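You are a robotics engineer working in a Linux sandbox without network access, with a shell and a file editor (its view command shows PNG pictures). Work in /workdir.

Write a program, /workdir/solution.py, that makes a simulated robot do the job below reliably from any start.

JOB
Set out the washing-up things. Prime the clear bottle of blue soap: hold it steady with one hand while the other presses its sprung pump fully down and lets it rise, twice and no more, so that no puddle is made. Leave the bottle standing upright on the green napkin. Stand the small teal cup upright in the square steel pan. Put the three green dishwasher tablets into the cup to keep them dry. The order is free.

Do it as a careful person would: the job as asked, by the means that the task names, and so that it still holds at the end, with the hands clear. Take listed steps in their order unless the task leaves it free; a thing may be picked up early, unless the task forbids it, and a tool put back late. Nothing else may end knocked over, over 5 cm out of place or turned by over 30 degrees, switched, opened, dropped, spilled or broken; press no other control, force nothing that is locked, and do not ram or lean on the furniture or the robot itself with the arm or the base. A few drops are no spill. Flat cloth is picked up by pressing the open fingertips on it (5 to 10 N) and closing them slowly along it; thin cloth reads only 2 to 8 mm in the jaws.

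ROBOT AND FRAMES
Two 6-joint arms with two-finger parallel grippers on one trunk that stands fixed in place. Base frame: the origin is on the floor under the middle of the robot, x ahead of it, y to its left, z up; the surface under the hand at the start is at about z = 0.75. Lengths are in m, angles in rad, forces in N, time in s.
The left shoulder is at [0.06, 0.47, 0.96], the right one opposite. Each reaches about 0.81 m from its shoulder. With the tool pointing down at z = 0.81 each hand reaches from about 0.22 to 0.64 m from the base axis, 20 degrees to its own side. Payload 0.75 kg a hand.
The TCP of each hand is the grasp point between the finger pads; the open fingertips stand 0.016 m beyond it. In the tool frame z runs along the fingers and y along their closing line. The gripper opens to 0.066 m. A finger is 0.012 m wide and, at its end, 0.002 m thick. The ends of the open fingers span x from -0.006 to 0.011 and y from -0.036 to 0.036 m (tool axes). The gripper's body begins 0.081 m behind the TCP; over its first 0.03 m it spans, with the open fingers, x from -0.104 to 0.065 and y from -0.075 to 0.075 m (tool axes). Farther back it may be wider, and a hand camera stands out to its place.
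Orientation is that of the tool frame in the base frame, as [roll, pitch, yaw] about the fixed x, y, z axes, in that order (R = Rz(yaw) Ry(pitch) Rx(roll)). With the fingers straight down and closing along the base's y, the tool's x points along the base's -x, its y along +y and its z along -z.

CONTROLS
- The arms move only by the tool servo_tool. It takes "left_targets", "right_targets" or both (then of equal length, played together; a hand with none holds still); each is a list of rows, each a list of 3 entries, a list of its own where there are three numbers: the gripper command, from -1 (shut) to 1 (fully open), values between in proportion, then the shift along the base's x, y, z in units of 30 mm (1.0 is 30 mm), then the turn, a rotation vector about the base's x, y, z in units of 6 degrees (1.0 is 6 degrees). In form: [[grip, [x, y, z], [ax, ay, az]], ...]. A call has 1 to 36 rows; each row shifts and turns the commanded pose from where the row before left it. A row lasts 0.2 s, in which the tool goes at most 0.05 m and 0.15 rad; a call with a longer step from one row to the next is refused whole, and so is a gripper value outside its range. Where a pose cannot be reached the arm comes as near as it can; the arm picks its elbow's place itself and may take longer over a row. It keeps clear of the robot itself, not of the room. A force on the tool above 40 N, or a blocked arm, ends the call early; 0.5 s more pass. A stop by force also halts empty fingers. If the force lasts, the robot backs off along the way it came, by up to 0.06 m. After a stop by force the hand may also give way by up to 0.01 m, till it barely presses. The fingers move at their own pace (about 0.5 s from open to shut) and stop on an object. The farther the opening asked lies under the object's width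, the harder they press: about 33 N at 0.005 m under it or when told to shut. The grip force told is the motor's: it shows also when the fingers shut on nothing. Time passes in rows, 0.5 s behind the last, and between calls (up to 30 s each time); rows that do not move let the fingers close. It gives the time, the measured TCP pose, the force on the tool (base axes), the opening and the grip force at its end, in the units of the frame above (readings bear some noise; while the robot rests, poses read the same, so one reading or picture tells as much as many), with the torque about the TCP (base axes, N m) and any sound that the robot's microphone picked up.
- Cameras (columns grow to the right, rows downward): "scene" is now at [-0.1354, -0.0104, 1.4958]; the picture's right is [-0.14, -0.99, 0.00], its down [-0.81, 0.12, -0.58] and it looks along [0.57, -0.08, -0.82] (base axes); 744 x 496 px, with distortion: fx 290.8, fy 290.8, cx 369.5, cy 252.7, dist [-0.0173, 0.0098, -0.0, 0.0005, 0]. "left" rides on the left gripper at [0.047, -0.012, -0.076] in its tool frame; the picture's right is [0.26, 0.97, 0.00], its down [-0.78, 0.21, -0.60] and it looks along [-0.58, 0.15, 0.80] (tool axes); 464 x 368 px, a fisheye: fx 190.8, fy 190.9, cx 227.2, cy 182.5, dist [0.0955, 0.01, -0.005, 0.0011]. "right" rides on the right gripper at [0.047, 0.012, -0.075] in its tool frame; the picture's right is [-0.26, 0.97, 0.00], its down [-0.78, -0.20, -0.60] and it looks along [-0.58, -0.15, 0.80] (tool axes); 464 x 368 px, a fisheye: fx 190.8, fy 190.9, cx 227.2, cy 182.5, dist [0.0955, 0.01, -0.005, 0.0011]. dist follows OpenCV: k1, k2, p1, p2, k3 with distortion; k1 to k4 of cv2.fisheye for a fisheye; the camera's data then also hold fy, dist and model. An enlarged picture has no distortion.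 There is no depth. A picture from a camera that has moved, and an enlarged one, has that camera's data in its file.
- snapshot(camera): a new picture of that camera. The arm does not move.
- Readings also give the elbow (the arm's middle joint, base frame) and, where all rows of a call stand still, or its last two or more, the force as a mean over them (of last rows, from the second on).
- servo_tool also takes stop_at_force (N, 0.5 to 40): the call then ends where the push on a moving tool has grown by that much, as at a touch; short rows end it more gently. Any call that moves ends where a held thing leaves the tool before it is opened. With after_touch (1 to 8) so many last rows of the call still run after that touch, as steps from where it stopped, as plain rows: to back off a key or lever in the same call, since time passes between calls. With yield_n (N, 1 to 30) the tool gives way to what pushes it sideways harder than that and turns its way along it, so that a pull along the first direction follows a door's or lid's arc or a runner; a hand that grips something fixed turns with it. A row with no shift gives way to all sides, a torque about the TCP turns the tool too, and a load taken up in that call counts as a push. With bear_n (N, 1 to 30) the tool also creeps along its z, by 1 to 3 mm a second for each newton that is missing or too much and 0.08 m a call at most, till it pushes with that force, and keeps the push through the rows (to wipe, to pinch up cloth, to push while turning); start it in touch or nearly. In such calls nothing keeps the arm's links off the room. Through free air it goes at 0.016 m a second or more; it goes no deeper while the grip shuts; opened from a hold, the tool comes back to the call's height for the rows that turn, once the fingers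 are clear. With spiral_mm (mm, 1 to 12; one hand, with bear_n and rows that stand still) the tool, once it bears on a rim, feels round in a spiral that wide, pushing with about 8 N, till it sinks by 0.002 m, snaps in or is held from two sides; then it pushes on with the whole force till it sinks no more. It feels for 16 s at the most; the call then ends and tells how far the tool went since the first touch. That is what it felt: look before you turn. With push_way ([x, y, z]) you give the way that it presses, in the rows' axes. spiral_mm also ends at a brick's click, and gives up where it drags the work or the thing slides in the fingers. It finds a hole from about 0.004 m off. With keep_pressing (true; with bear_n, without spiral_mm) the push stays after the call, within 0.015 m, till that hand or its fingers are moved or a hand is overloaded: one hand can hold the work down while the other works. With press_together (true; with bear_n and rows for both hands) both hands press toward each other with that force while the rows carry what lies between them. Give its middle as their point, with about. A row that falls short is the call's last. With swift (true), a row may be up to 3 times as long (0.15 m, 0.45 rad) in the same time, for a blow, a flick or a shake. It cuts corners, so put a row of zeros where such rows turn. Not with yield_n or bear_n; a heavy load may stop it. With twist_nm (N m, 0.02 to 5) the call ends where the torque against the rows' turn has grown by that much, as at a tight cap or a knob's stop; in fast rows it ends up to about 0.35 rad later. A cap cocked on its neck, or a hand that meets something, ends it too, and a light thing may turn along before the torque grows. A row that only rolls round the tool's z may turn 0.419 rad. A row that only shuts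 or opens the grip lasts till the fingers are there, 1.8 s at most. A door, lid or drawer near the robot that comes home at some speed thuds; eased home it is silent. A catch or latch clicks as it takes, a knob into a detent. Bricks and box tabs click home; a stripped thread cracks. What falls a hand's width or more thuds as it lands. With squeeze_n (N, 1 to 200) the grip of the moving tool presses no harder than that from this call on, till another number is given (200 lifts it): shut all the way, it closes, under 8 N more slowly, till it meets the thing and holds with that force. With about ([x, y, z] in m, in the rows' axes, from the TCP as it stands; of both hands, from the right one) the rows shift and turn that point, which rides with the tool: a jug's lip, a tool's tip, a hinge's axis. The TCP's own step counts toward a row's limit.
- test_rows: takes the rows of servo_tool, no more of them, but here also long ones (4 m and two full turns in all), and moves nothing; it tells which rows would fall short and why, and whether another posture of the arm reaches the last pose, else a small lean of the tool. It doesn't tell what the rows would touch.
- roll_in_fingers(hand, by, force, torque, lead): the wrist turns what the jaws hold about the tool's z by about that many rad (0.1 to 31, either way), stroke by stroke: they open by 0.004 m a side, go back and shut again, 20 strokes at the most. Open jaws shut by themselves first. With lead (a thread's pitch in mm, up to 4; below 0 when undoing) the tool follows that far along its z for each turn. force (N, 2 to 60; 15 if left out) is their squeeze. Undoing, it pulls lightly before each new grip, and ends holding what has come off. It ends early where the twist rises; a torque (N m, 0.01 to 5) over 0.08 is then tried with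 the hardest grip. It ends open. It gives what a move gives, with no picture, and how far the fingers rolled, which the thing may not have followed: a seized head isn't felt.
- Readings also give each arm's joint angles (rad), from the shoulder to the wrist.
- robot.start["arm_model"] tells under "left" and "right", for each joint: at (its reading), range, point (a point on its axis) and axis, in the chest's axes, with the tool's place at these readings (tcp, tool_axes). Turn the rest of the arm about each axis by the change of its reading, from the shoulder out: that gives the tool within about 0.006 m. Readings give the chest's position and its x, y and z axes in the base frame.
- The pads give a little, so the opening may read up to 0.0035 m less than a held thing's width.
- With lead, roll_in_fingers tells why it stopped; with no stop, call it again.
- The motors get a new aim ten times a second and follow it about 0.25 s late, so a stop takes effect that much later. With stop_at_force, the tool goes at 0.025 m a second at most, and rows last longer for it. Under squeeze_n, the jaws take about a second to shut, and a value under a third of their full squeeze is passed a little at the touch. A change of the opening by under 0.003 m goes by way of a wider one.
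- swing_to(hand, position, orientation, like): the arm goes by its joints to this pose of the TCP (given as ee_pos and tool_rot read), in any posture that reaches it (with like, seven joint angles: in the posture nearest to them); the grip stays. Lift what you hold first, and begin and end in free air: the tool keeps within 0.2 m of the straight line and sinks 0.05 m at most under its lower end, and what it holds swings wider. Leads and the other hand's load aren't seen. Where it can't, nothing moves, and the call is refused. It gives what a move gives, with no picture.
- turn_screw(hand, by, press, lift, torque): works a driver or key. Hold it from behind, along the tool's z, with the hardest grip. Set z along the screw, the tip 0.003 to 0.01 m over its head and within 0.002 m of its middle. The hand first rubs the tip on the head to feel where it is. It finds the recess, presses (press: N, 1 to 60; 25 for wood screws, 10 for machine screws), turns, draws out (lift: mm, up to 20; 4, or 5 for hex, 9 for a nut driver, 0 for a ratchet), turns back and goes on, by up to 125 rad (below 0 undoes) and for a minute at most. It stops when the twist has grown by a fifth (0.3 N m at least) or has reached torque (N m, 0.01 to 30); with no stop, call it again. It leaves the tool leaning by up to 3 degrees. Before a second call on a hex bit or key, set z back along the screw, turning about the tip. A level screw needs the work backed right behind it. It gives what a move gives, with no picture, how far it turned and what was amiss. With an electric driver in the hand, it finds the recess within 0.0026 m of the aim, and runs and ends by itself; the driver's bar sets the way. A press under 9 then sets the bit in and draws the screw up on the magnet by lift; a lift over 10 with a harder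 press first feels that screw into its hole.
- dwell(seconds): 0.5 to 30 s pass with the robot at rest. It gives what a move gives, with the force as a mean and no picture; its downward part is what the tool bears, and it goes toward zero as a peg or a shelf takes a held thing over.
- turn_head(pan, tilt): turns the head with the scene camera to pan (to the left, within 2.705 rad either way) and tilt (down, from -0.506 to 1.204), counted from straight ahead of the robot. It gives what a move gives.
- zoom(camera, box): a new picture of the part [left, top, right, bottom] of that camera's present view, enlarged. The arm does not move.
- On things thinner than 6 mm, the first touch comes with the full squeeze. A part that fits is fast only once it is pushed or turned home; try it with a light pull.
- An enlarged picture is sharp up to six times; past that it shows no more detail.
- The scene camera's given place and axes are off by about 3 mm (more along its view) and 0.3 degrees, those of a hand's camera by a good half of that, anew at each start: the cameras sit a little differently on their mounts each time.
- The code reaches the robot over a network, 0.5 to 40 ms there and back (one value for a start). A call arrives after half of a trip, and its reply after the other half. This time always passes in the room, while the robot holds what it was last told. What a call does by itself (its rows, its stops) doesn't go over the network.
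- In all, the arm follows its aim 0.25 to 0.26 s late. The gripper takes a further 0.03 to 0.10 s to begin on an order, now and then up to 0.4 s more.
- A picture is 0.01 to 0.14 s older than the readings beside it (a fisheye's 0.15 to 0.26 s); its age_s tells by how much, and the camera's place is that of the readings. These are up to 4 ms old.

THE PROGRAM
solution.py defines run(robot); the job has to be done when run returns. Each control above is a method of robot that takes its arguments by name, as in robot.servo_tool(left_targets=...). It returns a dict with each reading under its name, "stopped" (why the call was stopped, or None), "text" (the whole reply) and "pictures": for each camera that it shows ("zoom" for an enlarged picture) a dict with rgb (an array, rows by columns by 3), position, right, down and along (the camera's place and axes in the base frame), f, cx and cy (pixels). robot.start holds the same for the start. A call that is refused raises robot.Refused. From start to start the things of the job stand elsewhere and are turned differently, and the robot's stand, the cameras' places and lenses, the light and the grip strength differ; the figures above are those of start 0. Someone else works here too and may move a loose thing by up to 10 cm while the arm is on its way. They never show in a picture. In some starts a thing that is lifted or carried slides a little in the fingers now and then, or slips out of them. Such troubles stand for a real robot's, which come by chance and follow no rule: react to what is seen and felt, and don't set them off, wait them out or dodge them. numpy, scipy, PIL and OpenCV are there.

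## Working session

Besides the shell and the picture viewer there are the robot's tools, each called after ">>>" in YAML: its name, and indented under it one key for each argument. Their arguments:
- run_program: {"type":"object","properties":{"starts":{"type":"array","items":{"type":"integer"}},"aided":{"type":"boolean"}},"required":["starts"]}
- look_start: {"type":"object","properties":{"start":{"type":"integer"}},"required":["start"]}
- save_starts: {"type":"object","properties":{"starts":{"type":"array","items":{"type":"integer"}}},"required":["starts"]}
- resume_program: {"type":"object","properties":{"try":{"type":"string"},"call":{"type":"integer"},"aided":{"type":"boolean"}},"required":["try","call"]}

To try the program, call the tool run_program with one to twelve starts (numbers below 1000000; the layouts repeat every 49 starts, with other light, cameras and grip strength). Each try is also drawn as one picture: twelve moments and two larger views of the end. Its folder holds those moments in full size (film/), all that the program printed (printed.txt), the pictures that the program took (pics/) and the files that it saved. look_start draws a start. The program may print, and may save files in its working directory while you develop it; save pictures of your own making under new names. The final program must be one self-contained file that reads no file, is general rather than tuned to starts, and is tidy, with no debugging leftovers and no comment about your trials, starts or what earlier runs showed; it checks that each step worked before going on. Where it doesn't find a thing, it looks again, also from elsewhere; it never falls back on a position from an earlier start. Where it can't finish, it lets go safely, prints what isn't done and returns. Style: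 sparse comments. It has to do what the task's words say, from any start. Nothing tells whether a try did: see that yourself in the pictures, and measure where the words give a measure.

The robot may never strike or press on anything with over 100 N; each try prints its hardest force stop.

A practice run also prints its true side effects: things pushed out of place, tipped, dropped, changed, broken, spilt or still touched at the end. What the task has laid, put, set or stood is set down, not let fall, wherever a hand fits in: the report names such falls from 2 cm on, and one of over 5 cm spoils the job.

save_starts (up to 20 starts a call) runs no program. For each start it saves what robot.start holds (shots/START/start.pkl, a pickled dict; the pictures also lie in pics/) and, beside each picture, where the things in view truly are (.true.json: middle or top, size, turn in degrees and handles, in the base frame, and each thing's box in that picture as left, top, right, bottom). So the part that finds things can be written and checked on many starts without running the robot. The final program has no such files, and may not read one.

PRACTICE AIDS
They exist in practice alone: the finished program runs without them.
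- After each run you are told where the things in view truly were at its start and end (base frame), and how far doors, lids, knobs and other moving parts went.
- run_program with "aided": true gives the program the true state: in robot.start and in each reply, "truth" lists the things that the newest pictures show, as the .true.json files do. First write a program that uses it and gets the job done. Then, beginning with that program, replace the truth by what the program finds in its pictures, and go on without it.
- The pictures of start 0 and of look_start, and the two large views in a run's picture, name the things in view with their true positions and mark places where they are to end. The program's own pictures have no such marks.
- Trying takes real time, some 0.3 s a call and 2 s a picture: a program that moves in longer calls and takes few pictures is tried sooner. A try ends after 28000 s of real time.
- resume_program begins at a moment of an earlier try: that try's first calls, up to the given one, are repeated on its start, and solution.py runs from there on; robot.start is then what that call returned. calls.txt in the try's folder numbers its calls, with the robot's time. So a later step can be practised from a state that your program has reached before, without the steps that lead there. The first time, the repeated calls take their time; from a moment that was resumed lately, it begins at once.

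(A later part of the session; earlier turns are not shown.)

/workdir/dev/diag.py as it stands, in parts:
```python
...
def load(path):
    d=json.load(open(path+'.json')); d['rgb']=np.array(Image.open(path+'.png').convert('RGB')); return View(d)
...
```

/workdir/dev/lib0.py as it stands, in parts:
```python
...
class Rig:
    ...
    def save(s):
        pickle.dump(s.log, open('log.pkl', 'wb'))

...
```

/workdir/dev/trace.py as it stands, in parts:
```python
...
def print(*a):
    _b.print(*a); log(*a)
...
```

>>> run_program:
  starts: [5095,5096,5097,5098,5099,5100,5101,5102,5103,5104,5105,5106]

```text
start 5095: the program ran to its end; ended at 363 s after 309 calls; force stops 0; side effects: none; picture: runs/119_start5095/film.png
truly, at the start (base frame, m): hand soap bottle middle [0.521, 0.025, 0.828], turned -9.0 degrees; hand soap pump middle [0.52, 0.021, 0.928], slid to -0.0 (shut 0.0, open 0.013); green napkin middle [0.57, -0.21, 0.75], its own corners [[0.697, -0.041, 0.75], [0.4, -0.083, 0.75], [0.442, -0.38, 0.75], [0.739, -0.338, 0.75]], 100% lying open; brush cup middle [0.45, 0.3, 0.788], turned 180.0 degrees; cakepan top [0.6, 0.19, 0.754], turned 180.0 degrees; dishwasher tablet middle [0.418, 0.184, 0.758], turned -114.0 degrees; dishwasher tablet middle [0.394, -0.009, 0.758], turned 116.0 degrees; dishwasher tablet middle [0.347, 0.062, 0.758], turned 99.0 degrees; bunch of keys middle [0.45, -0.23, 0.754], turned -150.0 degrees
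truly, at the end (base frame, m): hand soap bottle middle [0.588, -0.271, 0.829], turned -32.0 degrees; hand soap pump middle [0.586, -0.274, 0.929], slid to -0.0 (shut 0.0, open 0.013); green napkin middle [0.556, -0.198, 0.751], its own corners [[0.695, -0.046, 0.75], [0.4, -0.083, 0.75], [0.449, -0.375, 0.75], [0.688, -0.296, 0.75]], 87% lying open; brush cup middle [0.56, 0.216, 0.792], turned -173.0 degrees; cakepan top [0.6, 0.19, 0.754], turned 180.0 degrees; dishwasher tablet middle [0.563, 0.209, 0.771], turned 9.0 degrees; dishwasher tablet middle [0.565, 0.217, 0.808], turned 133.0 degrees; dishwasher tablet middle [0.565, 0.217, 0.792], turned -68.0 degrees; bunch of keys middle [0.45, -0.231, 0.754], turned -150.0 degrees
truly, parts that move: hand soap pump slides from 0 (shut) to 13 (open) mm: -0 at the start, -0 to 13 on the way, -0 at the end
Looking again: the left arm was stopped: stopped in row 1 (left hand): the held thing left the tool; the commanded pose is now the measured one.
Looking again: the tablet is not in the fingers.
Looking again: the tablet is not where it was.
Not done: 2 of 3 tablets are in the cup; a tablet was not found.

start 5096: the program ran to its end; ended at 259 s after 247 calls; force stops 0; side effects: none; picture: runs/119_start5096/film.png
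truly, at the start (base frame, m): hand soap bottle middle [0.389, -0.027, 0.828], turned 178.0 degrees; hand soap pump middle [0.389, -0.023, 0.928], slid to -0.0 (shut 0.0, open 0.013); green napkin middle [0.52, -0.26, 0.75], its own corners [[0.647, -0.091, 0.75], [0.35, -0.133, 0.75], [0.392, -0.429, 0.75], [0.689, -0.388, 0.75]], 100% lying open; brush cup middle [0.4, 0.25, 0.788], turned 180.0 degrees; cakepan top [0.55, 0.14, 0.754], turned -180.0 degrees; dishwasher tablet middle [0.396, 0.129, 0.758], turned -81.0 degrees; dishwasher tablet middle [0.312, 0.131, 0.758], turned -93.0 degrees; dishwasher tablet middle [0.299, 0.016, 0.758], turned -5.0 degrees; bunch of keys middle [0.4, -0.28, 0.754], turned -150.0 degrees; cake pan middle [0.55, 0.14, 0.772], turned -180.0 degrees
truly, at the end (base frame, m): hand soap bottle middle [0.519, -0.261, 0.829], turned 90.0 degrees; hand soap pump middle [0.523, -0.261, 0.929], slid to -0.0 (shut 0.0, open 0.013); green napkin middle [0.52, -0.26, 0.75], its own corners [[0.647, -0.091, 0.75], [0.35, -0.133, 0.75], [0.392, -0.429, 0.75], [0.689, -0.387, 0.75]], 100% lying open; brush cup middle [0.519, 0.156, 0.792], turned 169.0 degrees; cakepan top [0.55, 0.14, 0.754], turned 180.0 degrees; dishwasher tablet middle [0.518, 0.154, 0.782], turned -55.0 degrees; dishwasher tablet middle [0.519, 0.154, 0.766], turned -53.0 degrees; dishwasher tablet middle [0.521, 0.152, 0.798], turned 123.0 degrees; bunch of keys middle [0.4, -0.28, 0.754], turned -150.0 degrees
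truly, parts that move: hand soap pump slides from 0 (shut) to 13 (open) mm: -0 at the start, -0 to 13 on the way, -0 at the end
Looking again: the tablet is not where it was.
Done.

start 5097: the program ran to its end; ended at 332 s after 312 calls; force stops 0; side effects: none; picture: runs/119_start5097/film.png
truly, at the start (base frame, m): hand soap bottle middle [0.515, -0.031, 0.828], turned -162.0 degrees; hand soap pump middle [0.514, -0.027, 0.928], slid to -0.0 (shut 0.0, open 0.013); green napkin middle [0.52, -0.26, 0.75], its own corners [[0.647, -0.091, 0.75], [0.35, -0.133, 0.75], [0.392, -0.43, 0.75], [0.689, -0.388, 0.75]], 100% lying open; brush cup middle [0.4, 0.25, 0.788], turned 180.0 degrees; cakepan top [0.55, 0.14, 0.754], turned 180.0 degrees; dishwasher tablet middle [0.285, 0.128, 0.758], turned -102.0 degrees; dishwasher tablet middle [0.314, 0.054, 0.758], turned -68.0 degrees; dishwasher tablet middle [0.399, 0.086, 0.758], turned 147.0 degrees; bunch of keys middle [0.4, -0.28, 0.754], turned -150.0 degrees; cake pan middle [0.55, 0.14, 0.772], turned 180.0 degrees
truly, at the end (base frame, m): hand soap bottle middle [0.516, -0.267, 0.829], turned 7.0 degrees; hand soap pump middle [0.517, -0.271, 0.929], slid to -0.0 (shut 0.0, open 0.013); green napkin middle [0.519, -0.26, 0.75], its own corners [[0.647, -0.091, 0.75], [0.352, -0.134, 0.75], [0.391, -0.428, 0.75], [0.688, -0.388, 0.75]], 100% lying open; brush cup middle [0.511, 0.169, 0.792], turned 180.0 degrees; cakepan top [0.55, 0.14, 0.754], turned 180.0 degrees; dishwasher tablet middle [0.511, 0.169, 0.766], turned -40.0 degrees; dishwasher tablet middle [0.514, 0.171, 0.782], turned -44.0 degrees; dishwasher tablet middle [0.512, 0.168, 0.798], turned 108.0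 degrees; bunch of keys middle [0.4, -0.281, 0.754], turned -151.0 degrees
truly, parts that move: hand soap pump slides from 0 (shut) to 13 (open) mm: -0 at the start, -0 to 13 on the way, -0 at the end
Looking again: the tablet is not where it was.
Done.

start 5098: the program ran to its end; ended at 273 s after 276 calls; force stops 0; side effects: none; picture: runs/119_start5098/film.png
truly, at the start (base frame, m): hand soap bottle middle [0.385, -0.018, 0.828], turned 156.0 degrees; hand soap pump middle [0.387, -0.014, 0.928], slid to -0.0 (shut 0.0, open 0.013); green napkin middle [0.52, -0.26, 0.75], its own corners [[0.647, -0.091, 0.75], [0.35, -0.133, 0.75], [0.392, -0.429, 0.75], [0.689, -0.388, 0.75]], 100% lying open; brush cup middle [0.4, 0.25, 0.788], turned 180.0 degrees; cakepan top [0.55, 0.14, 0.754], turned -180.0 degrees; dishwasher tablet middle [0.26, 0.149, 0.758], turned 44.0 degrees; dishwasher tablet middle [0.283, 0.063, 0.758], turned 88.0 degrees; dishwasher tablet middle [0.416, 0.104, 0.758], turned -82.0 degrees; cake pan middle [0.55, 0.14, 0.772], turned -180.0 degrees; bunch of keys middle [0.4, -0.28, 0.754], turned -150.0 degrees
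truly, at the end (base frame, m): hand soap bottle middle [0.522, -0.264, 0.829], turned 11.0 degrees; hand soap pump middle [0.523, -0.267, 0.929], slid to -0.0 (shut 0.0, open 0.013); green napkin middle [0.52, -0.26, 0.75], its own corners [[0.647, -0.091, 0.75], [0.35, -0.133, 0.75], [0.392, -0.429, 0.75], [0.689, -0.388, 0.75]], 100% lying open; brush cup middle [0.516, 0.167, 0.792], turned -172.0 degrees; cakepan top [0.553, 0.14, 0.754], turned 179.0 degrees; dishwasher tablet middle [0.52, 0.168, 0.782], turned 151.0 degrees; dishwasher tablet middle [0.517, 0.165, 0.766], turned 147.0 degrees; dishwasher tablet middle [0.514, 0.165, 0.798], turned -25.0 degrees; bunch of keys middle [0.4, -0.28, 0.754], turned -150.0 degrees
truly, parts that move: hand soap pump slides from 0 (shut) to 13 (open) mm: -0 at the start, -0 to 13 on the way, -0 at the end
Done.

start 5099: the program ran to its end; ended at 288 s after 285 calls; force stops 0; side effects: none; picture: runs/119_start5099/film.png
truly, at the start (base frame, m): hand soap bottle middle [0.375, -0.015, 0.828], turned 168.0 degrees; hand soap pump middle [0.376, -0.011, 0.928], slid to -0.0 (shut 0.0, open 0.013); green napkin middle [0.52, -0.26, 0.75], its own corners [[0.647, -0.091, 0.75], [0.35, -0.133, 0.75], [0.392, -0.429, 0.75], [0.689, -0.388, 0.75]], 100% lying open; brush cup middle [0.4, 0.25, 0.788], turned 180.0 degrees; cakepan top [0.55, 0.14, 0.754], turned -180.0 degrees; dishwasher tablet middle [0.289, 0.13, 0.758], turned 31.0 degrees; dishwasher tablet middle [0.294, 0.032, 0.758], turned -157.0 degrees; dishwasher tablet middle [0.502, -0.029, 0.758], turned -138.0 degrees; cake pan middle [0.55, 0.14, 0.772], turned -180.0 degrees; bunch of keys middle [0.4, -0.28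, 0.754], turned -150.0 degrees
truly, at the end (base frame, m): hand soap bottle middle [0.531, -0.257, 0.829], turned 89.0 degrees; hand soap pump middle [0.535, -0.257, 0.929], slid to -0.0 (shut 0.0, open 0.013); green napkin middle [0.52, -0.26, 0.75], its own corners [[0.647, -0.091, 0.75], [0.35, -0.133, 0.75], [0.392, -0.429, 0.75], [0.689, -0.388, 0.75]], 100% lying open; brush cup middle [0.524, 0.157, 0.792], turned 173.0 degrees; cakepan top [0.55, 0.14, 0.754], turned -180.0 degrees; dishwasher tablet middle [0.524, 0.159, 0.766], turned -45.0 degrees; dishwasher tablet middle [0.526, 0.157, 0.782], turned 145.0 degrees; dishwasher tablet middle [0.528, 0.156, 0.798], turned 158.0 degrees; bunch of keys middle [0.4, -0.28, 0.754], turned -150.0 degrees
truly, parts that move: hand soap pump slides from 0 (shut) to 13 (open) mm: -0 at the start, -0 to 13 on the way, -0 at the end
Done.

start 5100: the program ran to its end; ended at 279 s after 280 calls; force stops 0; side effects: none; picture: runs/119_start5100/film.png
truly, at the start (base frame, m): hand soap bottle middle [0.47, -0.032, 0.828], turned -51.0 degrees; hand soap pump middle [0.467, -0.035, 0.928], slid to -0.0 (shut 0.0, open 0.013); green napkin middle [0.52, -0.26, 0.75], its own corners [[0.647, -0.091, 0.75], [0.35, -0.133, 0.75], [0.392, -0.43, 0.75], [0.689, -0.388, 0.75]], 100% lying open; brush cup middle [0.4, 0.25, 0.788], turned 180.0 degrees; cakepan top [0.55, 0.14, 0.754], turned 180.0 degrees; dishwasher tablet middle [0.415, 0.129, 0.758], turned -78.0 degrees; dishwasher tablet middle [0.248, 0.19, 0.758], turned -55.0 degrees; dishwasher tablet middle [0.354, -0.022, 0.758], turned 134.0 degrees; cake pan middle [0.55, 0.14, 0.772], turned 180.0 degrees; bunch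 of keys middle [0.4, -0.28, 0.754], turned -150.0 degrees
truly, at the end (base frame, m): hand soap bottle middle [0.521, -0.263, 0.829], turned 12.0 degrees; hand soap pump middle [0.522, -0.267, 0.929], slid to -0.0 (shut 0.0, open 0.013); green napkin middle [0.52, -0.26, 0.75], its own corners [[0.647, -0.091, 0.75], [0.35, -0.133, 0.75], [0.392, -0.429, 0.75], [0.689, -0.388, 0.75]], 100% lying open; brush cup middle [0.527, 0.157, 0.792], turned -178.0 degrees; cakepan top [0.55, 0.14, 0.754], turned 180.0 degrees; dishwasher tablet middle [0.525, 0.161, 0.798], turned -39.0 degrees; dishwasher tablet middle [0.528, 0.16, 0.766], turned -40.0 degrees; dishwasher tablet middle [0.525, 0.156, 0.782], turned 144.0 degrees; bunch of keys middle [0.4, -0.28, 0.754], turned -150.0 degrees
truly, parts that move: hand soap pump slides from 0 (shut) to 13 (open) mm: -0 at the start, -0 to 13 on the way, -0 at the end
Done.

start 5101: the program ran to its end; ended at 266 s after 265 calls; force stops 0; side effects: none; picture: runs/119_start5101/film.png
truly, at the start (base frame, m): hand soap bottle middle [0.399, 0.015, 0.828], turned -96.0 degrees; hand soap pump middle [0.395, 0.015, 0.928], slid to -0.0 (shut 0.0, open 0.013); green napkin middle [0.52, -0.21, 0.75], its own corners [[0.647, -0.041, 0.75], [0.35, -0.083, 0.75], [0.392, -0.38, 0.75], [0.689, -0.338, 0.75]], 100% lying open; brush cup middle [0.4, 0.3, 0.788], turned 180.0 degrees; cakepan top [0.55, 0.19, 0.754], turned 180.0 degrees; dishwasher tablet middle [0.279, 0.187, 0.758], turned 17.0 degrees; dishwasher tablet middle [0.29, 0.023, 0.758], turned 107.0 degrees; dishwasher tablet middle [0.413, 0.09, 0.758], turned -170.0 degrees; bunch of keys middle [0.4, -0.23, 0.754],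 turned -150.0 degrees; cake pan middle [0.55, 0.19, 0.772], turned 180.0 degrees
truly, at the end (base frame, m): hand soap bottle middle [0.515, -0.21, 0.829], turned 11.0 degrees; hand soap pump middle [0.516, -0.214, 0.929], slid to -0.0 (shut 0.0, open 0.013); green napkin middle [0.52, -0.21, 0.75], its own corners [[0.647, -0.041, 0.75], [0.35, -0.083, 0.75], [0.392, -0.379, 0.75], [0.689, -0.338, 0.75]], 100% lying open; brush cup middle [0.533, 0.195, 0.792], turned 174.0 degrees; cakepan top [0.55, 0.19, 0.754], turned 180.0 degrees; dishwasher tablet middle [0.533, 0.193, 0.766], turned -9.0 degrees; dishwasher tablet middle [0.535, 0.192, 0.782], turned 137.0 degrees; dishwasher tablet middle [0.534, 0.198, 0.798], turned -3.0 degrees; bunch of keys middle [0.4, -0.23, 0.754], turned -150.0 degrees
truly, parts that move: hand soap pump slides from 0 (shut) to 13 (open) mm: -0 at the start, -0 to 13 on the way, -0 at the end
Looking again: the left arm was stopped: stopped (left hand): the held thing left the tool; the commanded pose is now the measured one.
Done.

start 5102: the program ran to its end; ended at 302 s after 273 calls; force stops 0; side effects: none; picture: runs/119_start5102/film.png
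truly, at the start (base frame, m): hand soap bottle middle [0.425, 0.062, 0.828], turned 179.0 degrees; hand soap pump middle [0.425, 0.066, 0.928], slid to -0.0 (shut 0.0, open 0.013); green napkin middle [0.57, -0.21, 0.75], its own corners [[0.697, -0.041, 0.75], [0.4, -0.083, 0.75], [0.442, -0.38, 0.75], [0.739, -0.338, 0.75]], 100% lying open; brush cup middle [0.45, 0.3, 0.788], turned 180.0 degrees; cakepan top [0.6, 0.19, 0.754], turned 180.0 degrees; dishwasher tablet middle [0.358, 0.191, 0.758], turned 137.0 degrees; dishwasher tablet middle [0.341, 0.091, 0.758], turned -57.0 degrees; dishwasher tablet middle [0.565, 0.052, 0.758], turned -157.0 degrees; bunch of keys middle [0.45, -0.23, 0.754], turned -150.0 degrees
truly, at the end (base frame, m): hand soap bottle middle [0.568, -0.215, 0.829], turned 109.0 degrees; hand soap pump middle [0.572, -0.214, 0.929], slid to -0.0 (shut 0.0, open 0.013); green napkin middle [0.569, -0.212, 0.75], its own corners [[0.698, -0.045, 0.75], [0.403, -0.085, 0.75], [0.441, -0.379, 0.75], [0.736, -0.342, 0.75]], 100% lying open; brush cup middle [0.561, 0.216, 0.792], turned -179.0 degrees; cakepan top [0.6, 0.19, 0.754], turned 180.0 degrees; dishwasher tablet middle [0.56, 0.215, 0.766], turned 163.0 degrees; dishwasher tablet middle [0.559, 0.212, 0.782], turned -20.0 degrees; dishwasher tablet middle [0.558, 0.216, 0.798], turned 165.0 degrees; bunch of keys middle [0.45, -0.23, 0.754], turned -152.0 degrees
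truly, parts that move: hand soap pump slides from 0 (shut) to 13 (open) mm: -0 at the start, -0 to 13 on the way, -0 at the end
Done.

start 5103: the program ran to its end; ended at 284 s after 262 calls; force stops 0; side effects: none; picture: runs/119_start5103/film.png
truly, at the start (base frame, m): hand soap bottle middle [0.483, -0.078, 0.828], turned -4.0 degrees; hand soap pump middle [0.483, -0.082, 0.928], slid to -0.0 (shut 0.0, open 0.013); green napkin middle [0.519, -0.31, 0.75], its own corners [[0.647, -0.141, 0.75], [0.35, -0.183, 0.75], [0.392, -0.48, 0.75], [0.689, -0.438, 0.75]], 100% lying open; brush cup middle [0.4, 0.2, 0.788], turned 180.0 degrees; cakepan top [0.55, 0.09, 0.754], turned 180.0 degrees; dishwasher tablet middle [0.305, 0.084, 0.758], turned -133.0 degrees; dishwasher tablet middle [0.415, 0.028, 0.758], turned 96.0 degrees; dishwasher tablet middle [0.365, -0.047, 0.758], turned -116.0 degrees; cake pan middle [0.55, 0.09, 0.772], turned 180.0 degrees; bunch of keys middle [0.4, -0.33, 0.754], turned -150.0 degrees
truly, at the end (base frame, m): hand soap bottle middle [0.512, -0.311, 0.829], turned 8.0 degrees; hand soap pump middle [0.512, -0.315, 0.929], slid to -0.0 (shut 0.0, open 0.013); green napkin middle [0.52, -0.31, 0.75], its own corners [[0.647, -0.141, 0.75], [0.351, -0.182, 0.75], [0.392, -0.479, 0.75], [0.689, -0.438, 0.75]], 100% lying open; brush cup middle [0.517, 0.122, 0.792], turned 170.0 degrees; cakepan top [0.55, 0.09, 0.754], turned 180.0 degrees; dishwasher tablet middle [0.517, 0.121, 0.766], turned -53.0 degrees; dishwasher tablet middle [0.52, 0.122, 0.798], turned 134.0 degrees; dishwasher tablet middle [0.516, 0.12, 0.782], turned -6.0 degrees; bunch of keys middle [0.4, -0.33, 0.754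], turned -150.0 degrees
truly, parts that move: hand soap pump slides from 0 (shut) to 13 (open) mm: -0 at the start, -0 to 13 on the way, -0 at the end
Done.

start 5104: the program ran to its end; ended at 231 s after 235 calls; force stops 0; side effects: none; picture: runs/119_start5104/film.png
truly, at the start (base frame, m): hand soap bottle middle [0.487, -0.03, 0.828], turned 36.0 degrees; hand soap pump middle [0.489, -0.033, 0.928], slid to -0.0 (shut 0.0, open 0.013); green napkin middle [0.52, -0.26, 0.75], its own corners [[0.647, -0.091, 0.75], [0.35, -0.133, 0.75], [0.392, -0.43, 0.75], [0.689, -0.388, 0.75]], 100% lying open; brush cup middle [0.4, 0.25, 0.788], turned 180.0 degrees; cakepan top [0.55, 0.14, 0.754], turned 180.0 degrees; dishwasher tablet middle [0.408, 0.12, 0.758], turned 76.0 degrees; dishwasher tablet middle [0.365, 0.03, 0.758], turned 171.0 degrees; dishwasher tablet middle [0.357, -0.02, 0.758], turned 148.0 degrees; bunch of keys middle [0.4, -0.28, 0.754], turned -150.0 degrees
truly, at the end (base frame, m): hand soap bottle middle [0.516, -0.256, 0.829], turned 11.0 degrees; hand soap pump middle [0.517, -0.26, 0.929], slid to -0.0 (shut 0.0, open 0.013); green napkin middle [0.519, -0.26, 0.75], its own corners [[0.647, -0.091, 0.75], [0.35, -0.133, 0.75], [0.392, -0.429, 0.75], [0.688, -0.388, 0.75]], 100% lying open; brush cup middle [0.508, 0.164, 0.792], turned 180.0 degrees; cakepan top [0.55, 0.14, 0.754], turned 180.0 degrees; dishwasher tablet middle [0.512, 0.162, 0.798], turned 148.0 degrees; dishwasher tablet middle [0.511, 0.164, 0.766], turned 144.0 degrees; dishwasher tablet middle [0.506, 0.166, 0.782], turned 144.0 degrees; bunch of keys middle [0.4, -0.28, 0.754], turned -150.0 degrees
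truly, parts that move: hand soap pump slides from 0 (shut) to 13 (open) mm: -0 at the start, -0 to 13 on the way, -0 at the end
Done.

start 5105: the program ran to its end; ended at 303 s after 300 calls; force stops 0; side effects: none; picture: runs/119_start5105/film.png
truly, at the start (base frame, m): hand soap bottle middle [0.461, -0.039, 0.828], turned -84.0 degrees; hand soap pump middle [0.457, -0.039, 0.928], slid to -0.0 (shut 0.0, open 0.013); green napkin middle [0.57, -0.26, 0.75], its own corners [[0.697, -0.091, 0.75], [0.4, -0.133, 0.75], [0.442, -0.429, 0.75], [0.739, -0.388, 0.75]], 100% lying open; brush cup middle [0.45, 0.25, 0.788], turned 180.0 degrees; cakepan top [0.6, 0.14, 0.754], turned -180.0 degrees; dishwasher tablet middle [0.434, 0.141, 0.758], turned 46.0 degrees; dishwasher tablet middle [0.346, -0.038, 0.758], turned -76.0 degrees; dishwasher tablet middle [0.38, 0.052, 0.758], turned 163.0 degrees; bunch of keys middle [0.45, -0.28, 0.754], turned -150.0 degrees
truly, at the end (base frame, m): hand soap bottle middle [0.572, -0.262, 0.829], turned -32.0 degrees; hand soap pump middle [0.57, -0.266, 0.929], slid to -0.0 (shut 0.0, open 0.013); green napkin middle [0.57, -0.26, 0.75], its own corners [[0.697, -0.091, 0.75], [0.4, -0.133, 0.75], [0.442, -0.429, 0.75], [0.739, -0.388, 0.75]], 100% lying open; brush cup middle [0.568, 0.165, 0.792], turned -128.0 degrees; cakepan top [0.6, 0.14, 0.754], turned -180.0 degrees; dishwasher tablet middle [0.569, 0.166, 0.766], turned -147.0 degrees; dishwasher tablet middle [0.568, 0.168, 0.798], turned 38.0 degrees; dishwasher tablet middle [0.57, 0.167, 0.782], turned -141.0 degrees; bunch of keys middle [0.451, -0.28, 0.754], turned -150.0 degrees
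truly, parts that move: hand soap pump slides from 0 (shut) to 13 (open) mm: -0 at the start, -0 to 13 on the way, -0 at the end
Looking again: the tablet is not in the fingers.
Done.

start 5106: the program ran to its end; ended at 248 s after 249 calls; force stops 0; side effects: none; picture: runs/119_start5106/film.png
truly, at the start (base frame, m): hand soap bottle middle [0.476, -0.089, 0.828], turned 19.0 degrees; hand soap pump middle [0.477, -0.093, 0.928], slid to -0.0 (shut 0.0, open 0.013); green napkin middle [0.57, -0.31, 0.75], its own corners [[0.697, -0.141, 0.75], [0.4, -0.183, 0.75], [0.442, -0.479, 0.75], [0.739, -0.438, 0.75]], 100% lying open; brush cup middle [0.45, 0.2, 0.788], turned 180.0 degrees; cakepan top [0.6, 0.09, 0.754], turned -180.0 degrees; dishwasher tablet middle [0.354, 0.078, 0.758], turned 8.0 degrees; dishwasher tablet middle [0.313, 0.139, 0.758], turned 85.0 degrees; dishwasher tablet middle [0.377, 0.006, 0.758], turned 148.0 degrees; bunch of keys middle [0.45, -0.33, 0.754], turned -150.0 degrees
truly, at the end (base frame, m): hand soap bottle middle [0.574, -0.287, 0.829], turned -13.0 degrees; hand soap pump middle [0.573, -0.291, 0.929], slid to -0.0 (shut 0.0, open 0.013); green napkin middle [0.57, -0.31, 0.75], its own corners [[0.697, -0.141, 0.75], [0.4, -0.183, 0.75], [0.442, -0.479, 0.75], [0.739, -0.438, 0.75]], 100% lying open; brush cup middle [0.553, 0.12, 0.792], turned -132.0 degrees; cakepan top [0.6, 0.09, 0.754], turned 180.0 degrees; dishwasher tablet middle [0.551, 0.124, 0.782], turned -146.0 degrees; dishwasher tablet middle [0.551, 0.123, 0.766], turned -162.0 degrees; dishwasher tablet middle [0.55, 0.124, 0.798], turned 42.0 degrees; bunch of keys middle [0.45, -0.33, 0.754], turned -150.0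 degrees
truly, parts that move: hand soap pump slides from 0 (shut) to 13 (open) mm: -0 at the start, -0 to 13 on the way, -0 at the end
Done.
```

View /workdir/runs/118_start5035/film.png

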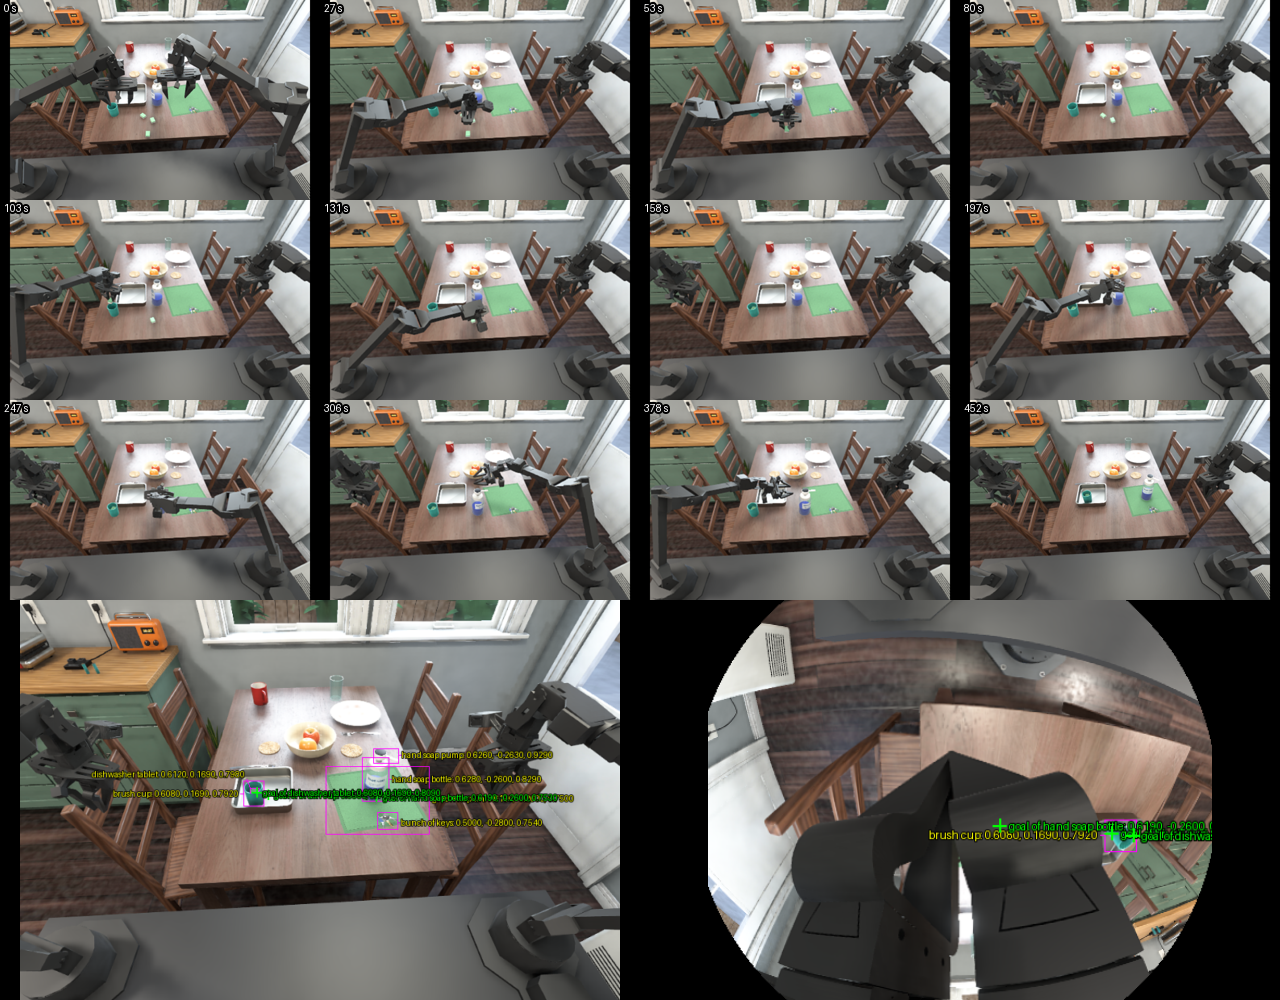

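```bash
cd /workdir && grep -n -i "stop" runs/118_start5035/calls.txt | head
```

```text
(no output)
```

View /workdir/runs/119_start5095/film.png

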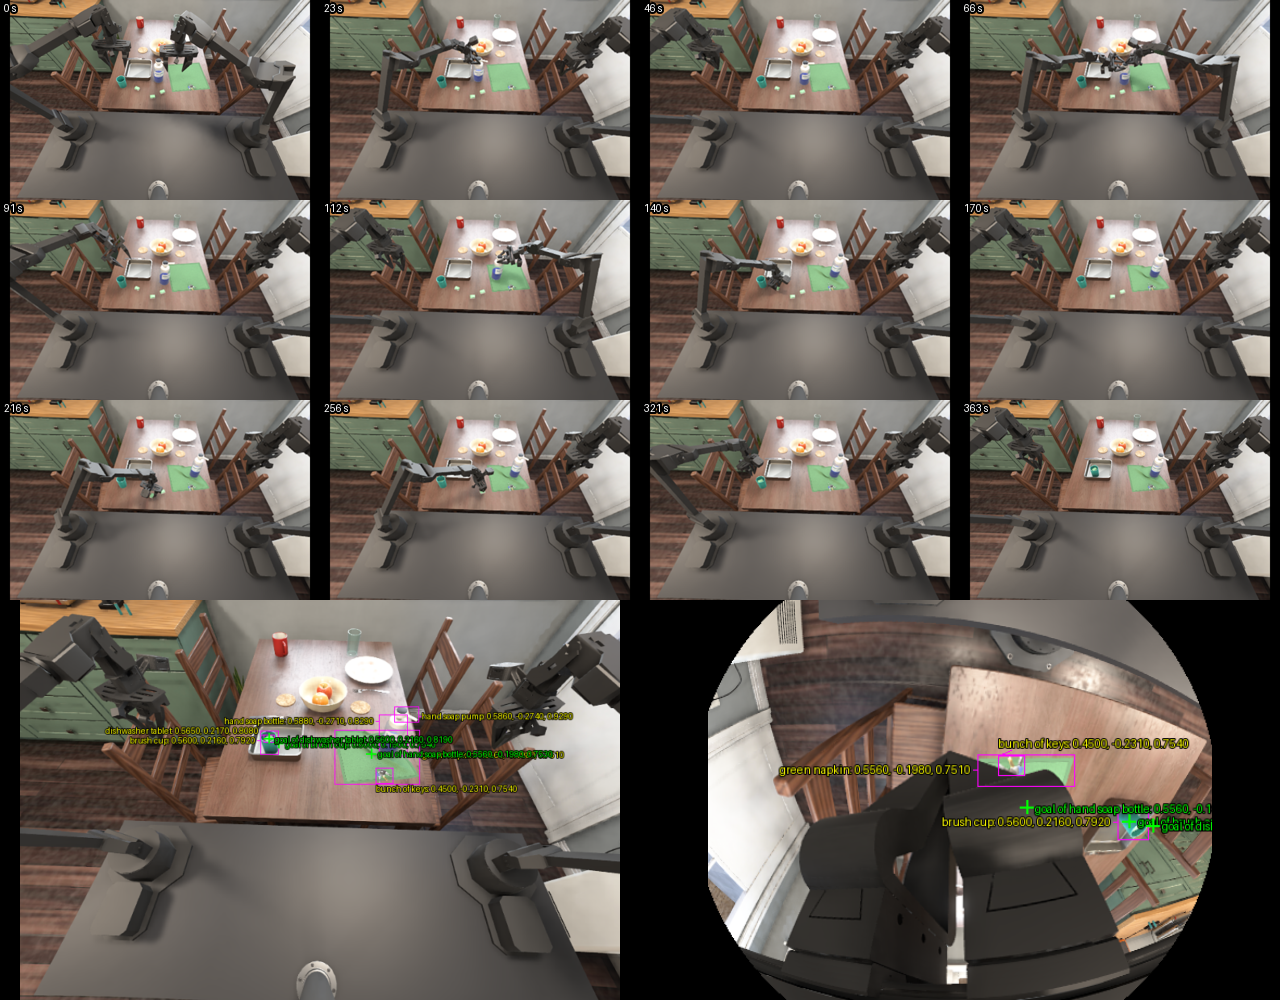

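```bash
cd /workdir && python - <<'EOF'
import glob,json,numpy as np
from PIL import Image, ImageDraw
d='/workdir/runs/119_start5095'
z=[f for f in sorted(glob.glob(d+'/pics/*_zoom.json')) if json.load(open(f))['position'][2]>1.4]
print([f[-13:-10] for f in z])
ims=[]
for f in z[:16]:
    im=Image.open(f[:-5]+'.png').convert('RGB').crop((150,20,700,340)).resize((412,240)); ImageDraw.Draw(im).text((4,4),f[-13:-10],fill='yellow'); ims.append(np.array(im))
while len(ims)%4: ims.append(ims[0]*0)
Image.fromarray(np.vstack([np.hstack(ims[i:i+4]) for i in range(0,len(ims),4)])).save('/workdir/dev/v.png')
EOF
```

```text
['005', '049', '065', '106', '147', '173', '200', '244', '287', '303', '327', '339']
```

View /workdir/dev/v.png

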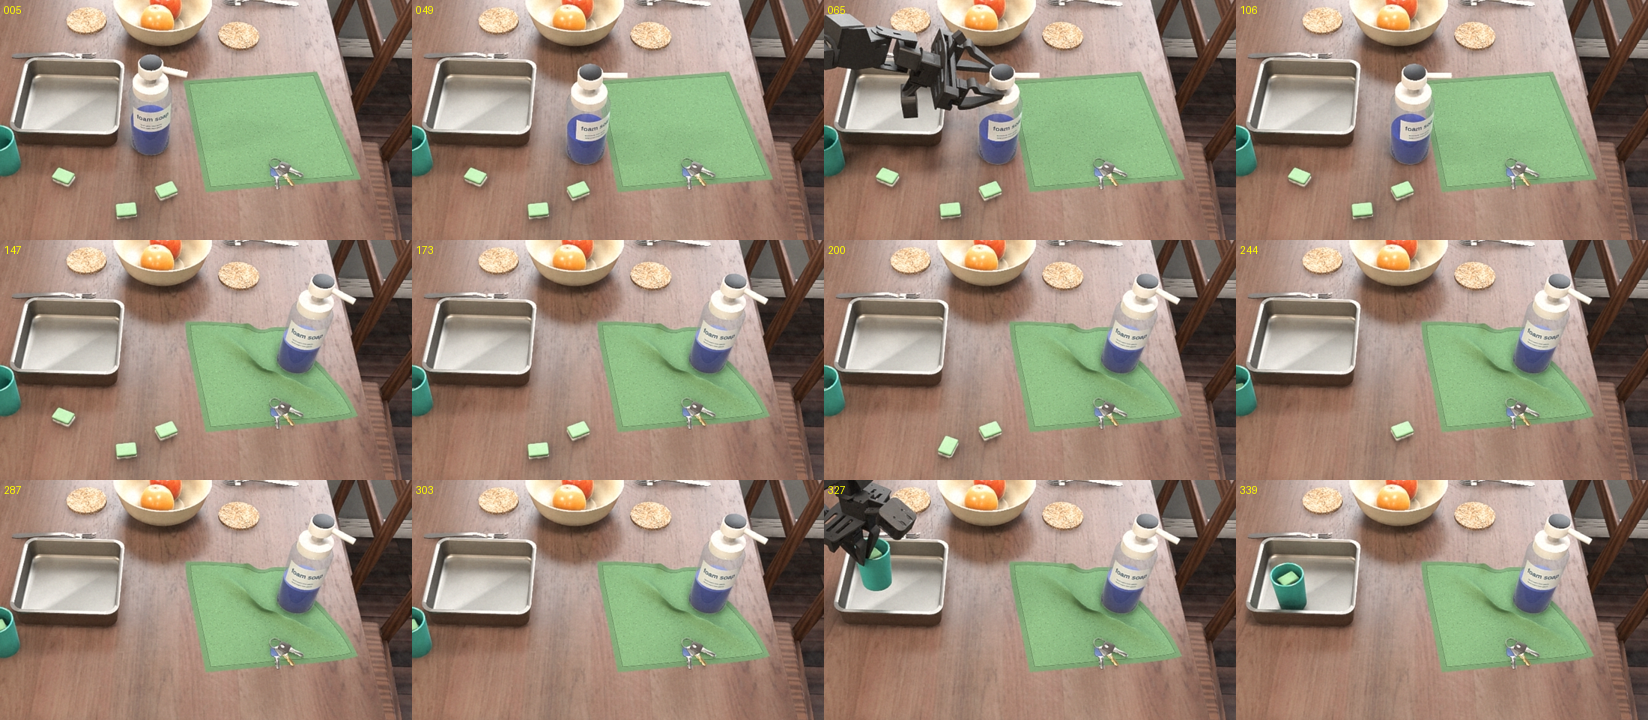

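```bash
cd /workdir && sed -n 90,160p runs/119_start5095/calls.txt | awk '{printf "%s:%s:%s  ", $1,$2,substr($4,1,2)}'; python - <<'EOF'
import glob,json,numpy as np
from PIL import Image, ImageDraw
d='/workdir/runs/119_start5095'
z=[f for f in sorted(glob.glob(d+'/pics/*_zoom.json')) if 106<int(f[-13:-10])<173]
ims=[]
for f in z:
    j=json.load(open(f))
    print(f[-13:-10],j['position'])
    im=Image.open(f[:-5]+'.png').convert('RGB').resize((280,280)); ImageDraw.Draw(im).text((4,4),f[-13:-10],fill='yellow'); ims.append(np.array(im))
while len(ims)%6: ims.append(ims[0]*0)
Image.fromarray(np.vstack([np.hstack(ims[i:i+6]) for i in range(0,len(ims),6)])).save('/workdir/dev/v.png')
EOF
cat dev/resume.py dev/x3.py
```

```text
90:90.9:sw  91:92.3:sw  92:92.4:zo  93:98.1:se  94:99.5:sw  95:100.8:sw  96:101.5:se  97:101.5:zo  98:103.1:se  99:103.1:zo  100:104.4:se  101:104.5:zo  102:105.3:se  103:105.3:zo  104:106.4:se  105:107.9:se  106:108.8:se  107:109.5:se  108:109.5:zo  109:111.6:se  110:111.6:zo  111:113.7:se  112:113.7:zo  113:114.0:zo  114:115.3:se  115:116.0:se  116:116.8:se  117:117.6:se  118:118.3:se  119:119.0:se  120:119.9:se  121:119.9:zo  122:121.5:se  123:122.6:se  124:123.3:se  125:124.4:se  126:125.9:sw  127:127.2:sw  128:127.2:zo  129:132.1:se  130:133.4:sw  131:134.6:sw  132:135.3:se  133:135.3:zo  134:136.8:se  135:136.8:zo  136:137.8:se  137:137.8:zo  138:138.6:se  139:138.6:zo  140:139.5:se  141:141.0:se  142:142.5:se  143:143.7:sw  144:144.9:sw  145:145.9:se  146:146.8:se  147:147.9:se  148:149.0:se  149:150.3:se  150:151.8:sw  151:151.9:zo  152:157.9:sw  153:157.9:zo  154:163.1:sw  155:164.4:sw  156:164.5:zo  157:170.3:sw  158:171.5:se  159:173.4:sw  160:174.1:se  112 [0.51, -0.0625, 1.0825]
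114 [0.5115, -0.0609, 1.0432]
117 [0.5146, -0.0631, 1.0149]
119 [0.5141, -0.0614, 1.0043]
124 [0.5162, -0.059, 1.0163]
127 [0.548, -0.1529, 1.0172]
129 [0.5839, -0.2467, 1.0212]
130 [0.584, -0.2467, 1.0215]
139 [0.5841, -0.2482, 0.9938]
147 [-0.1391, 0.0019, 1.4909]
153 [0.4269, 0.2287, 0.9341]
155 [0.4331, 0.2227, 0.8903]
157 [0.4266, 0.226, 0.8686]
159 [0.4263, 0.2247, 0.8573]


def run(robot):
    start = dict(robot.dwell(seconds=0.5)); start['pictures'] = {}
    for cam in ('scene', 'left', 'right'):
        start['pictures'][cam] = robot.snapshot(camera=cam)['pictures'][cam]
    class Proxy:
        def __getattr__(s, n): return start if n == 'start' else getattr(robot, n)
    job = Job(Proxy())
    job.presses, job.stowed = PRESSES, STOWED
    SETUP(job)
    job.run()

PRESSES, STOWED = 2, 3
def SETUP(job): pass
```

View /workdir/dev/v.png

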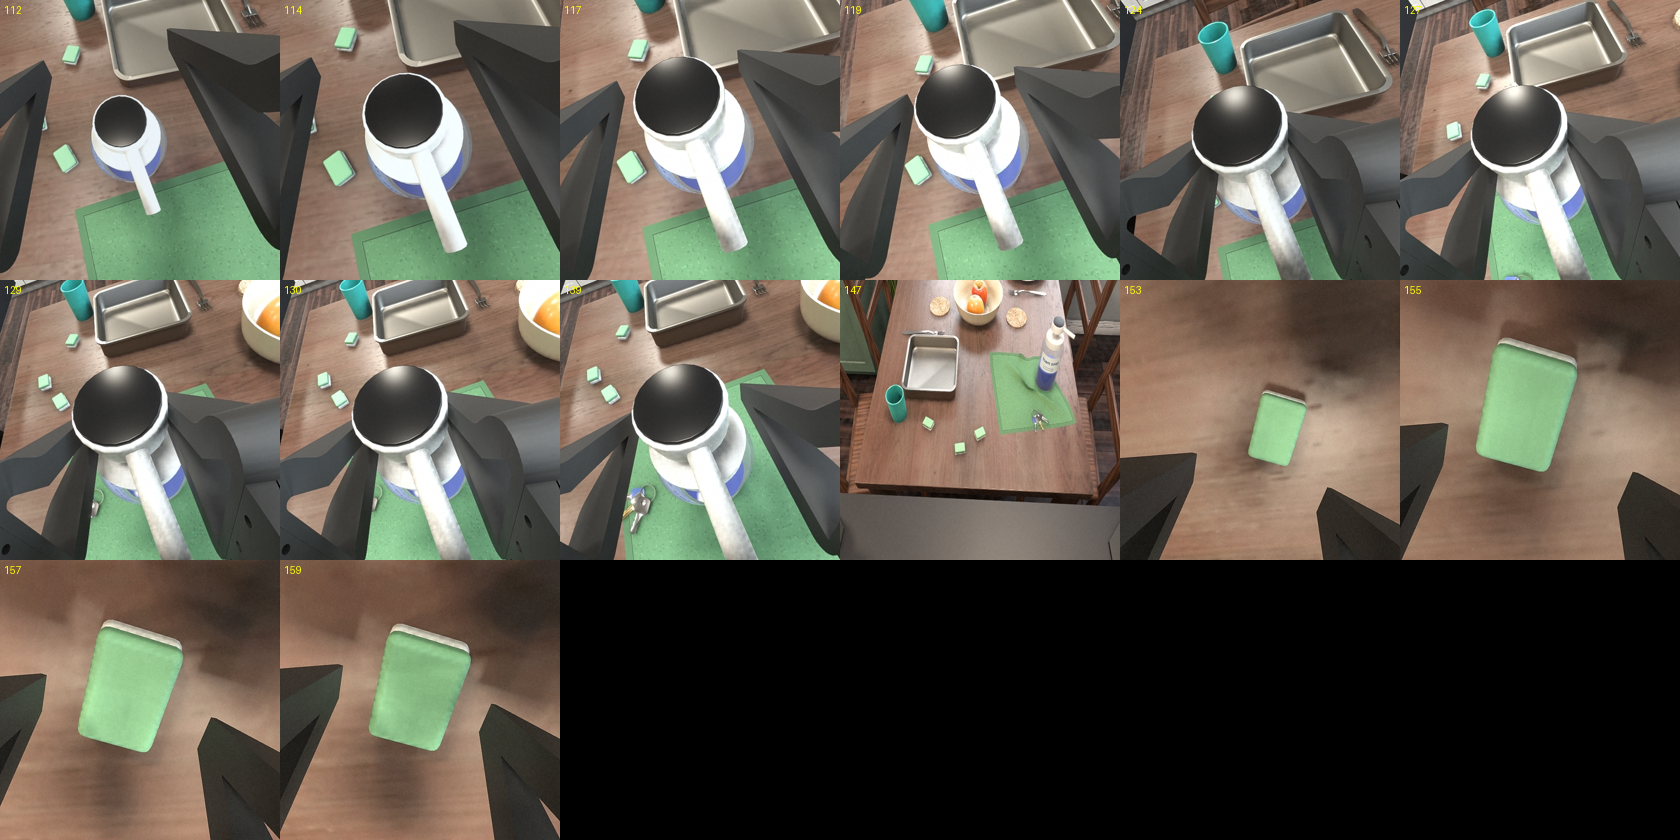

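```bash
cd /workdir && cat > solution.py <<'EOF'
def run(robot):
    for i in range(12):
        r = robot.snapshot(camera='scene')
        T = {t['name']: t for t in r.get('truth', [])}
        b, n = T.get('hand soap bottle'), T.get('green napkin')
        print(i, b and (b['centre'], b['foot_top_z'], b.get('tilt'), b['yaw']), n and (n['corners'][3], n['lies_open']))
        robot.dwell(seconds=0.7)
EOF
```

```text
(no output)
```

>>> resume_program:
  try: "119_start5095"
  call: 121
  aided: true

```text
start 5095: the program ran to its end; ended at 135 s after 24 calls; force stops 0; side effects: hand soap is still touched; picture: runs/120_start5095/film.png
truly, at the start (base frame, m): hand soap bottle middle [0.521, 0.025, 0.828], turned -9.0 degrees; hand soap pump middle [0.52, 0.021, 0.928], slid to -0.0 (shut 0.0, open 0.013); green napkin middle [0.57, -0.21, 0.75], its own corners [[0.697, -0.041, 0.75], [0.4, -0.083, 0.75], [0.442, -0.38, 0.75], [0.739, -0.338, 0.75]], 100% lying open; brush cup middle [0.45, 0.3, 0.788], turned 180.0 degrees; cakepan top [0.6, 0.19, 0.754], turned 180.0 degrees; dishwasher tablet middle [0.418, 0.184, 0.758], turned -114.0 degrees; dishwasher tablet middle [0.394, -0.009, 0.758], turned 116.0 degrees; dishwasher tablet middle [0.347, 0.062, 0.758], turned 99.0 degrees; bunch of keys middle [0.45, -0.23, 0.754], turned -150.0 degrees
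truly, at the end (base frame, m): hand soap bottle middle [0.57, -0.211, 0.829], turned 11.0 degrees; hand soap pump middle [0.57, -0.214, 0.929], slid to -0.0 (shut 0.0, open 0.013); green napkin middle [0.569, -0.21, 0.75], its own corners [[0.697, -0.041, 0.75], [0.4, -0.083, 0.75], [0.442, -0.38, 0.75], [0.739, -0.338, 0.75]], 100% lying open; brush cup middle [0.45, 0.3, 0.788], turned 180.0 degrees; cakepan top [0.6, 0.19, 0.754], turned 180.0 degrees; dishwasher tablet middle [0.418, 0.184, 0.758], turned -114.0 degrees; dishwasher tablet middle [0.394, -0.009, 0.758], turned 116.0 degrees; dishwasher tablet middle [0.347, 0.062, 0.758], turned 99.0 degrees; bunch of keys middle [0.45, -0.23, 0.754], turned -150.0 degrees; cork coaster middle [0.85, -0.17, 0.753], turned 180.0 degrees; orange middle [0.834, 0.021, 0.793], turned -180.0 degrees; fruit bowl middle [0.87, 0.01, 0.788], turned 180.0 degrees; apple middle [0.906, 0.003, 0.793], turned 178.0 degrees; cake pan middle [0.6, 0.19, 0.772], turned 180.0 degrees; fork middle [0.98, -0.23, 0.756], turned 0.0 degrees
truly, parts that move: hand soap pump slides from 0 (shut) to 13 (open) mm: -0 at the start, -0 to 13 on the way, -0 at the end
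0 ([0.57, -0.211, 0.829], [0.75, 0.908], 0, 11.0) ([0.4, -0.083, 0.75], 1.0)
1 ([0.57, -0.211, 0.829], [0.75, 0.908], 0, 11.0) ([0.4, -0.083, 0.75], 1.0)
2 ([0.57, -0.211, 0.829], [0.75, 0.907], 0, 11.0) ([0.4, -0.083, 0.75], 1.0)
3 ([0.57, -0.211, 0.829], [0.75, 0.907], 0, 11.0) ([0.4, -0.083, 0.75], 1.0)
4 ([0.57, -0.211, 0.829], [0.75, 0.907], 0, 11.0) ([0.4, -0.083, 0.75], 1.0)
5 ([0.57, -0.211, 0.829], [0.75, 0.907], 0, 11.0) ([0.4, -0.083, 0.75], 1.0)
6 ([0.57, -0.211, 0.829], [0.75, 0.907], 0, 11.0) ([0.4, -0.083, 0.75], 1.0)
7 ([0.57, -0.211, 0.829], [0.75, 0.907], 0, 11.0) ([0.4, -0.083, 0.75], 1.0)
8 ([0.57, -0.211, 0.829], [0.75, 0.907], 0, 11.0) ([0.4, -0.083, 0.75], 1.0)
9 ([0.57, -0.211, 0.829], [0.75, 0.907], 0, 11.0) ([0.4, -0.083, 0.75], 1.0)
10 ([0.57, -0.211, 0.829], [0.75, 0.907], 0, 11.0) ([0.4, -0.083, 0.75], 1.0)
11 ([0.57, -0.211, 0.829], [0.75, 0.907], 0, 11.0) ([0.4, -0.083, 0.75], 1.0)
```

```bash
cd /workdir && cat > solution.py <<'EOF'
def run(robot):
    s = robot.start
    print({k: s[k] for k in s if k.startswith('right_') and 'angles' not in k})
    for i in range(4):
        r = robot.snapshot(camera='scene')
        T = {t['name']: t for t in r.get('truth', [])}
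        b, n = T.get('hand soap bottle'), T.get('green napkin')
        print(i, b and (b['centre'], b['foot_top_z'], b.get('tilt'), b['yaw']), n and n['lies_open'])
        if i == 0: robot.snapshot(camera='right')
        robot.dwell(seconds=0.7)
EOF
```

```text
(no output)
```

>>> resume_program:
  try: "119_start5095"
  call: 123
  aided: true

```text
start 5095: the program ran to its end; ended at 128 s after 9 calls; force stops 0; side effects: none; picture: runs/121_start5095/film.png
truly, at the start (base frame, m): hand soap bottle middle [0.521, 0.025, 0.828], turned -9.0 degrees; hand soap pump middle [0.52, 0.021, 0.928], slid to -0.0 (shut 0.0, open 0.013); green napkin middle [0.57, -0.21, 0.75], its own corners [[0.697, -0.041, 0.75], [0.4, -0.083, 0.75], [0.442, -0.38, 0.75], [0.739, -0.338, 0.75]], 100% lying open; brush cup middle [0.45, 0.3, 0.788], turned 180.0 degrees; cakepan top [0.6, 0.19, 0.754], turned 180.0 degrees; dishwasher tablet middle [0.418, 0.184, 0.758], turned -114.0 degrees; dishwasher tablet middle [0.394, -0.009, 0.758], turned 116.0 degrees; dishwasher tablet middle [0.347, 0.062, 0.758], turned 99.0 degrees; bunch of keys middle [0.45, -0.23, 0.754], turned -150.0 degrees
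truly, at the end (base frame, m): hand soap bottle middle [0.588, -0.271, 0.829], turned -32.0 degrees; hand soap pump middle [0.586, -0.274, 0.929], slid to -0.0 (shut 0.0, open 0.013); green napkin middle [0.556, -0.198, 0.751], its own corners [[0.695, -0.046, 0.75], [0.4, -0.083, 0.75], [0.449, -0.375, 0.75], [0.688, -0.296, 0.75]], 87% lying open; brush cup middle [0.45, 0.3, 0.788], turned 180.0 degrees; cakepan top [0.6, 0.19, 0.754], turned 180.0 degrees; dishwasher tablet middle [0.418, 0.184, 0.758], turned -114.0 degrees; dishwasher tablet middle [0.394, -0.009, 0.758], turned 116.0 degrees; dishwasher tablet middle [0.347, 0.062, 0.758], turned 99.0 degrees; bunch of keys middle [0.45, -0.231, 0.754], turned -150.0 degrees; cork coaster middle [0.85, -0.17, 0.753], turned 180.0 degrees; orange middle [0.834, 0.021, 0.793], turned -180.0 degrees; fruit bowl middle [0.87, 0.01, 0.788], turned 180.0 degrees; apple middle [0.906, 0.003, 0.793], turned 178.0 degrees; cake pan middle [0.6, 0.19, 0.772], turned 180.0 degrees
truly, parts that move: hand soap pump slides from 0 (shut) to 13 (open) mm: -0 at the start, -0 to -0 on the way, -0 at the end
{'right_ee_pos': [0.5707, -0.2025, 0.9645], 'right_tool_rot': [-3.037, -1.027, 1.49], 'right_force': [-4.9, -0.4, -6.6], 'right_mean force': [-2.53, -0.16, -6.88], 'right_torque': [-0.17, -0.16, -0.3], 'right_grip_width': 0.0, 'right_gripper_force': 22.5, 'right_elbow': [0.295, -0.4261, 1.1512]}
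0 ([0.588, -0.271, 0.829], [0.75, 0.907], 0, -32.0) 0.87
1 ([0.588, -0.271, 0.829], [0.75, 0.907], 0, -32.0) 0.87
2 ([0.588, -0.271, 0.829], [0.75, 0.907], 0, -32.0) 0.87
3 ([0.588, -0.271, 0.829], [0.75, 0.907], 0, -32.0) 0.87
```

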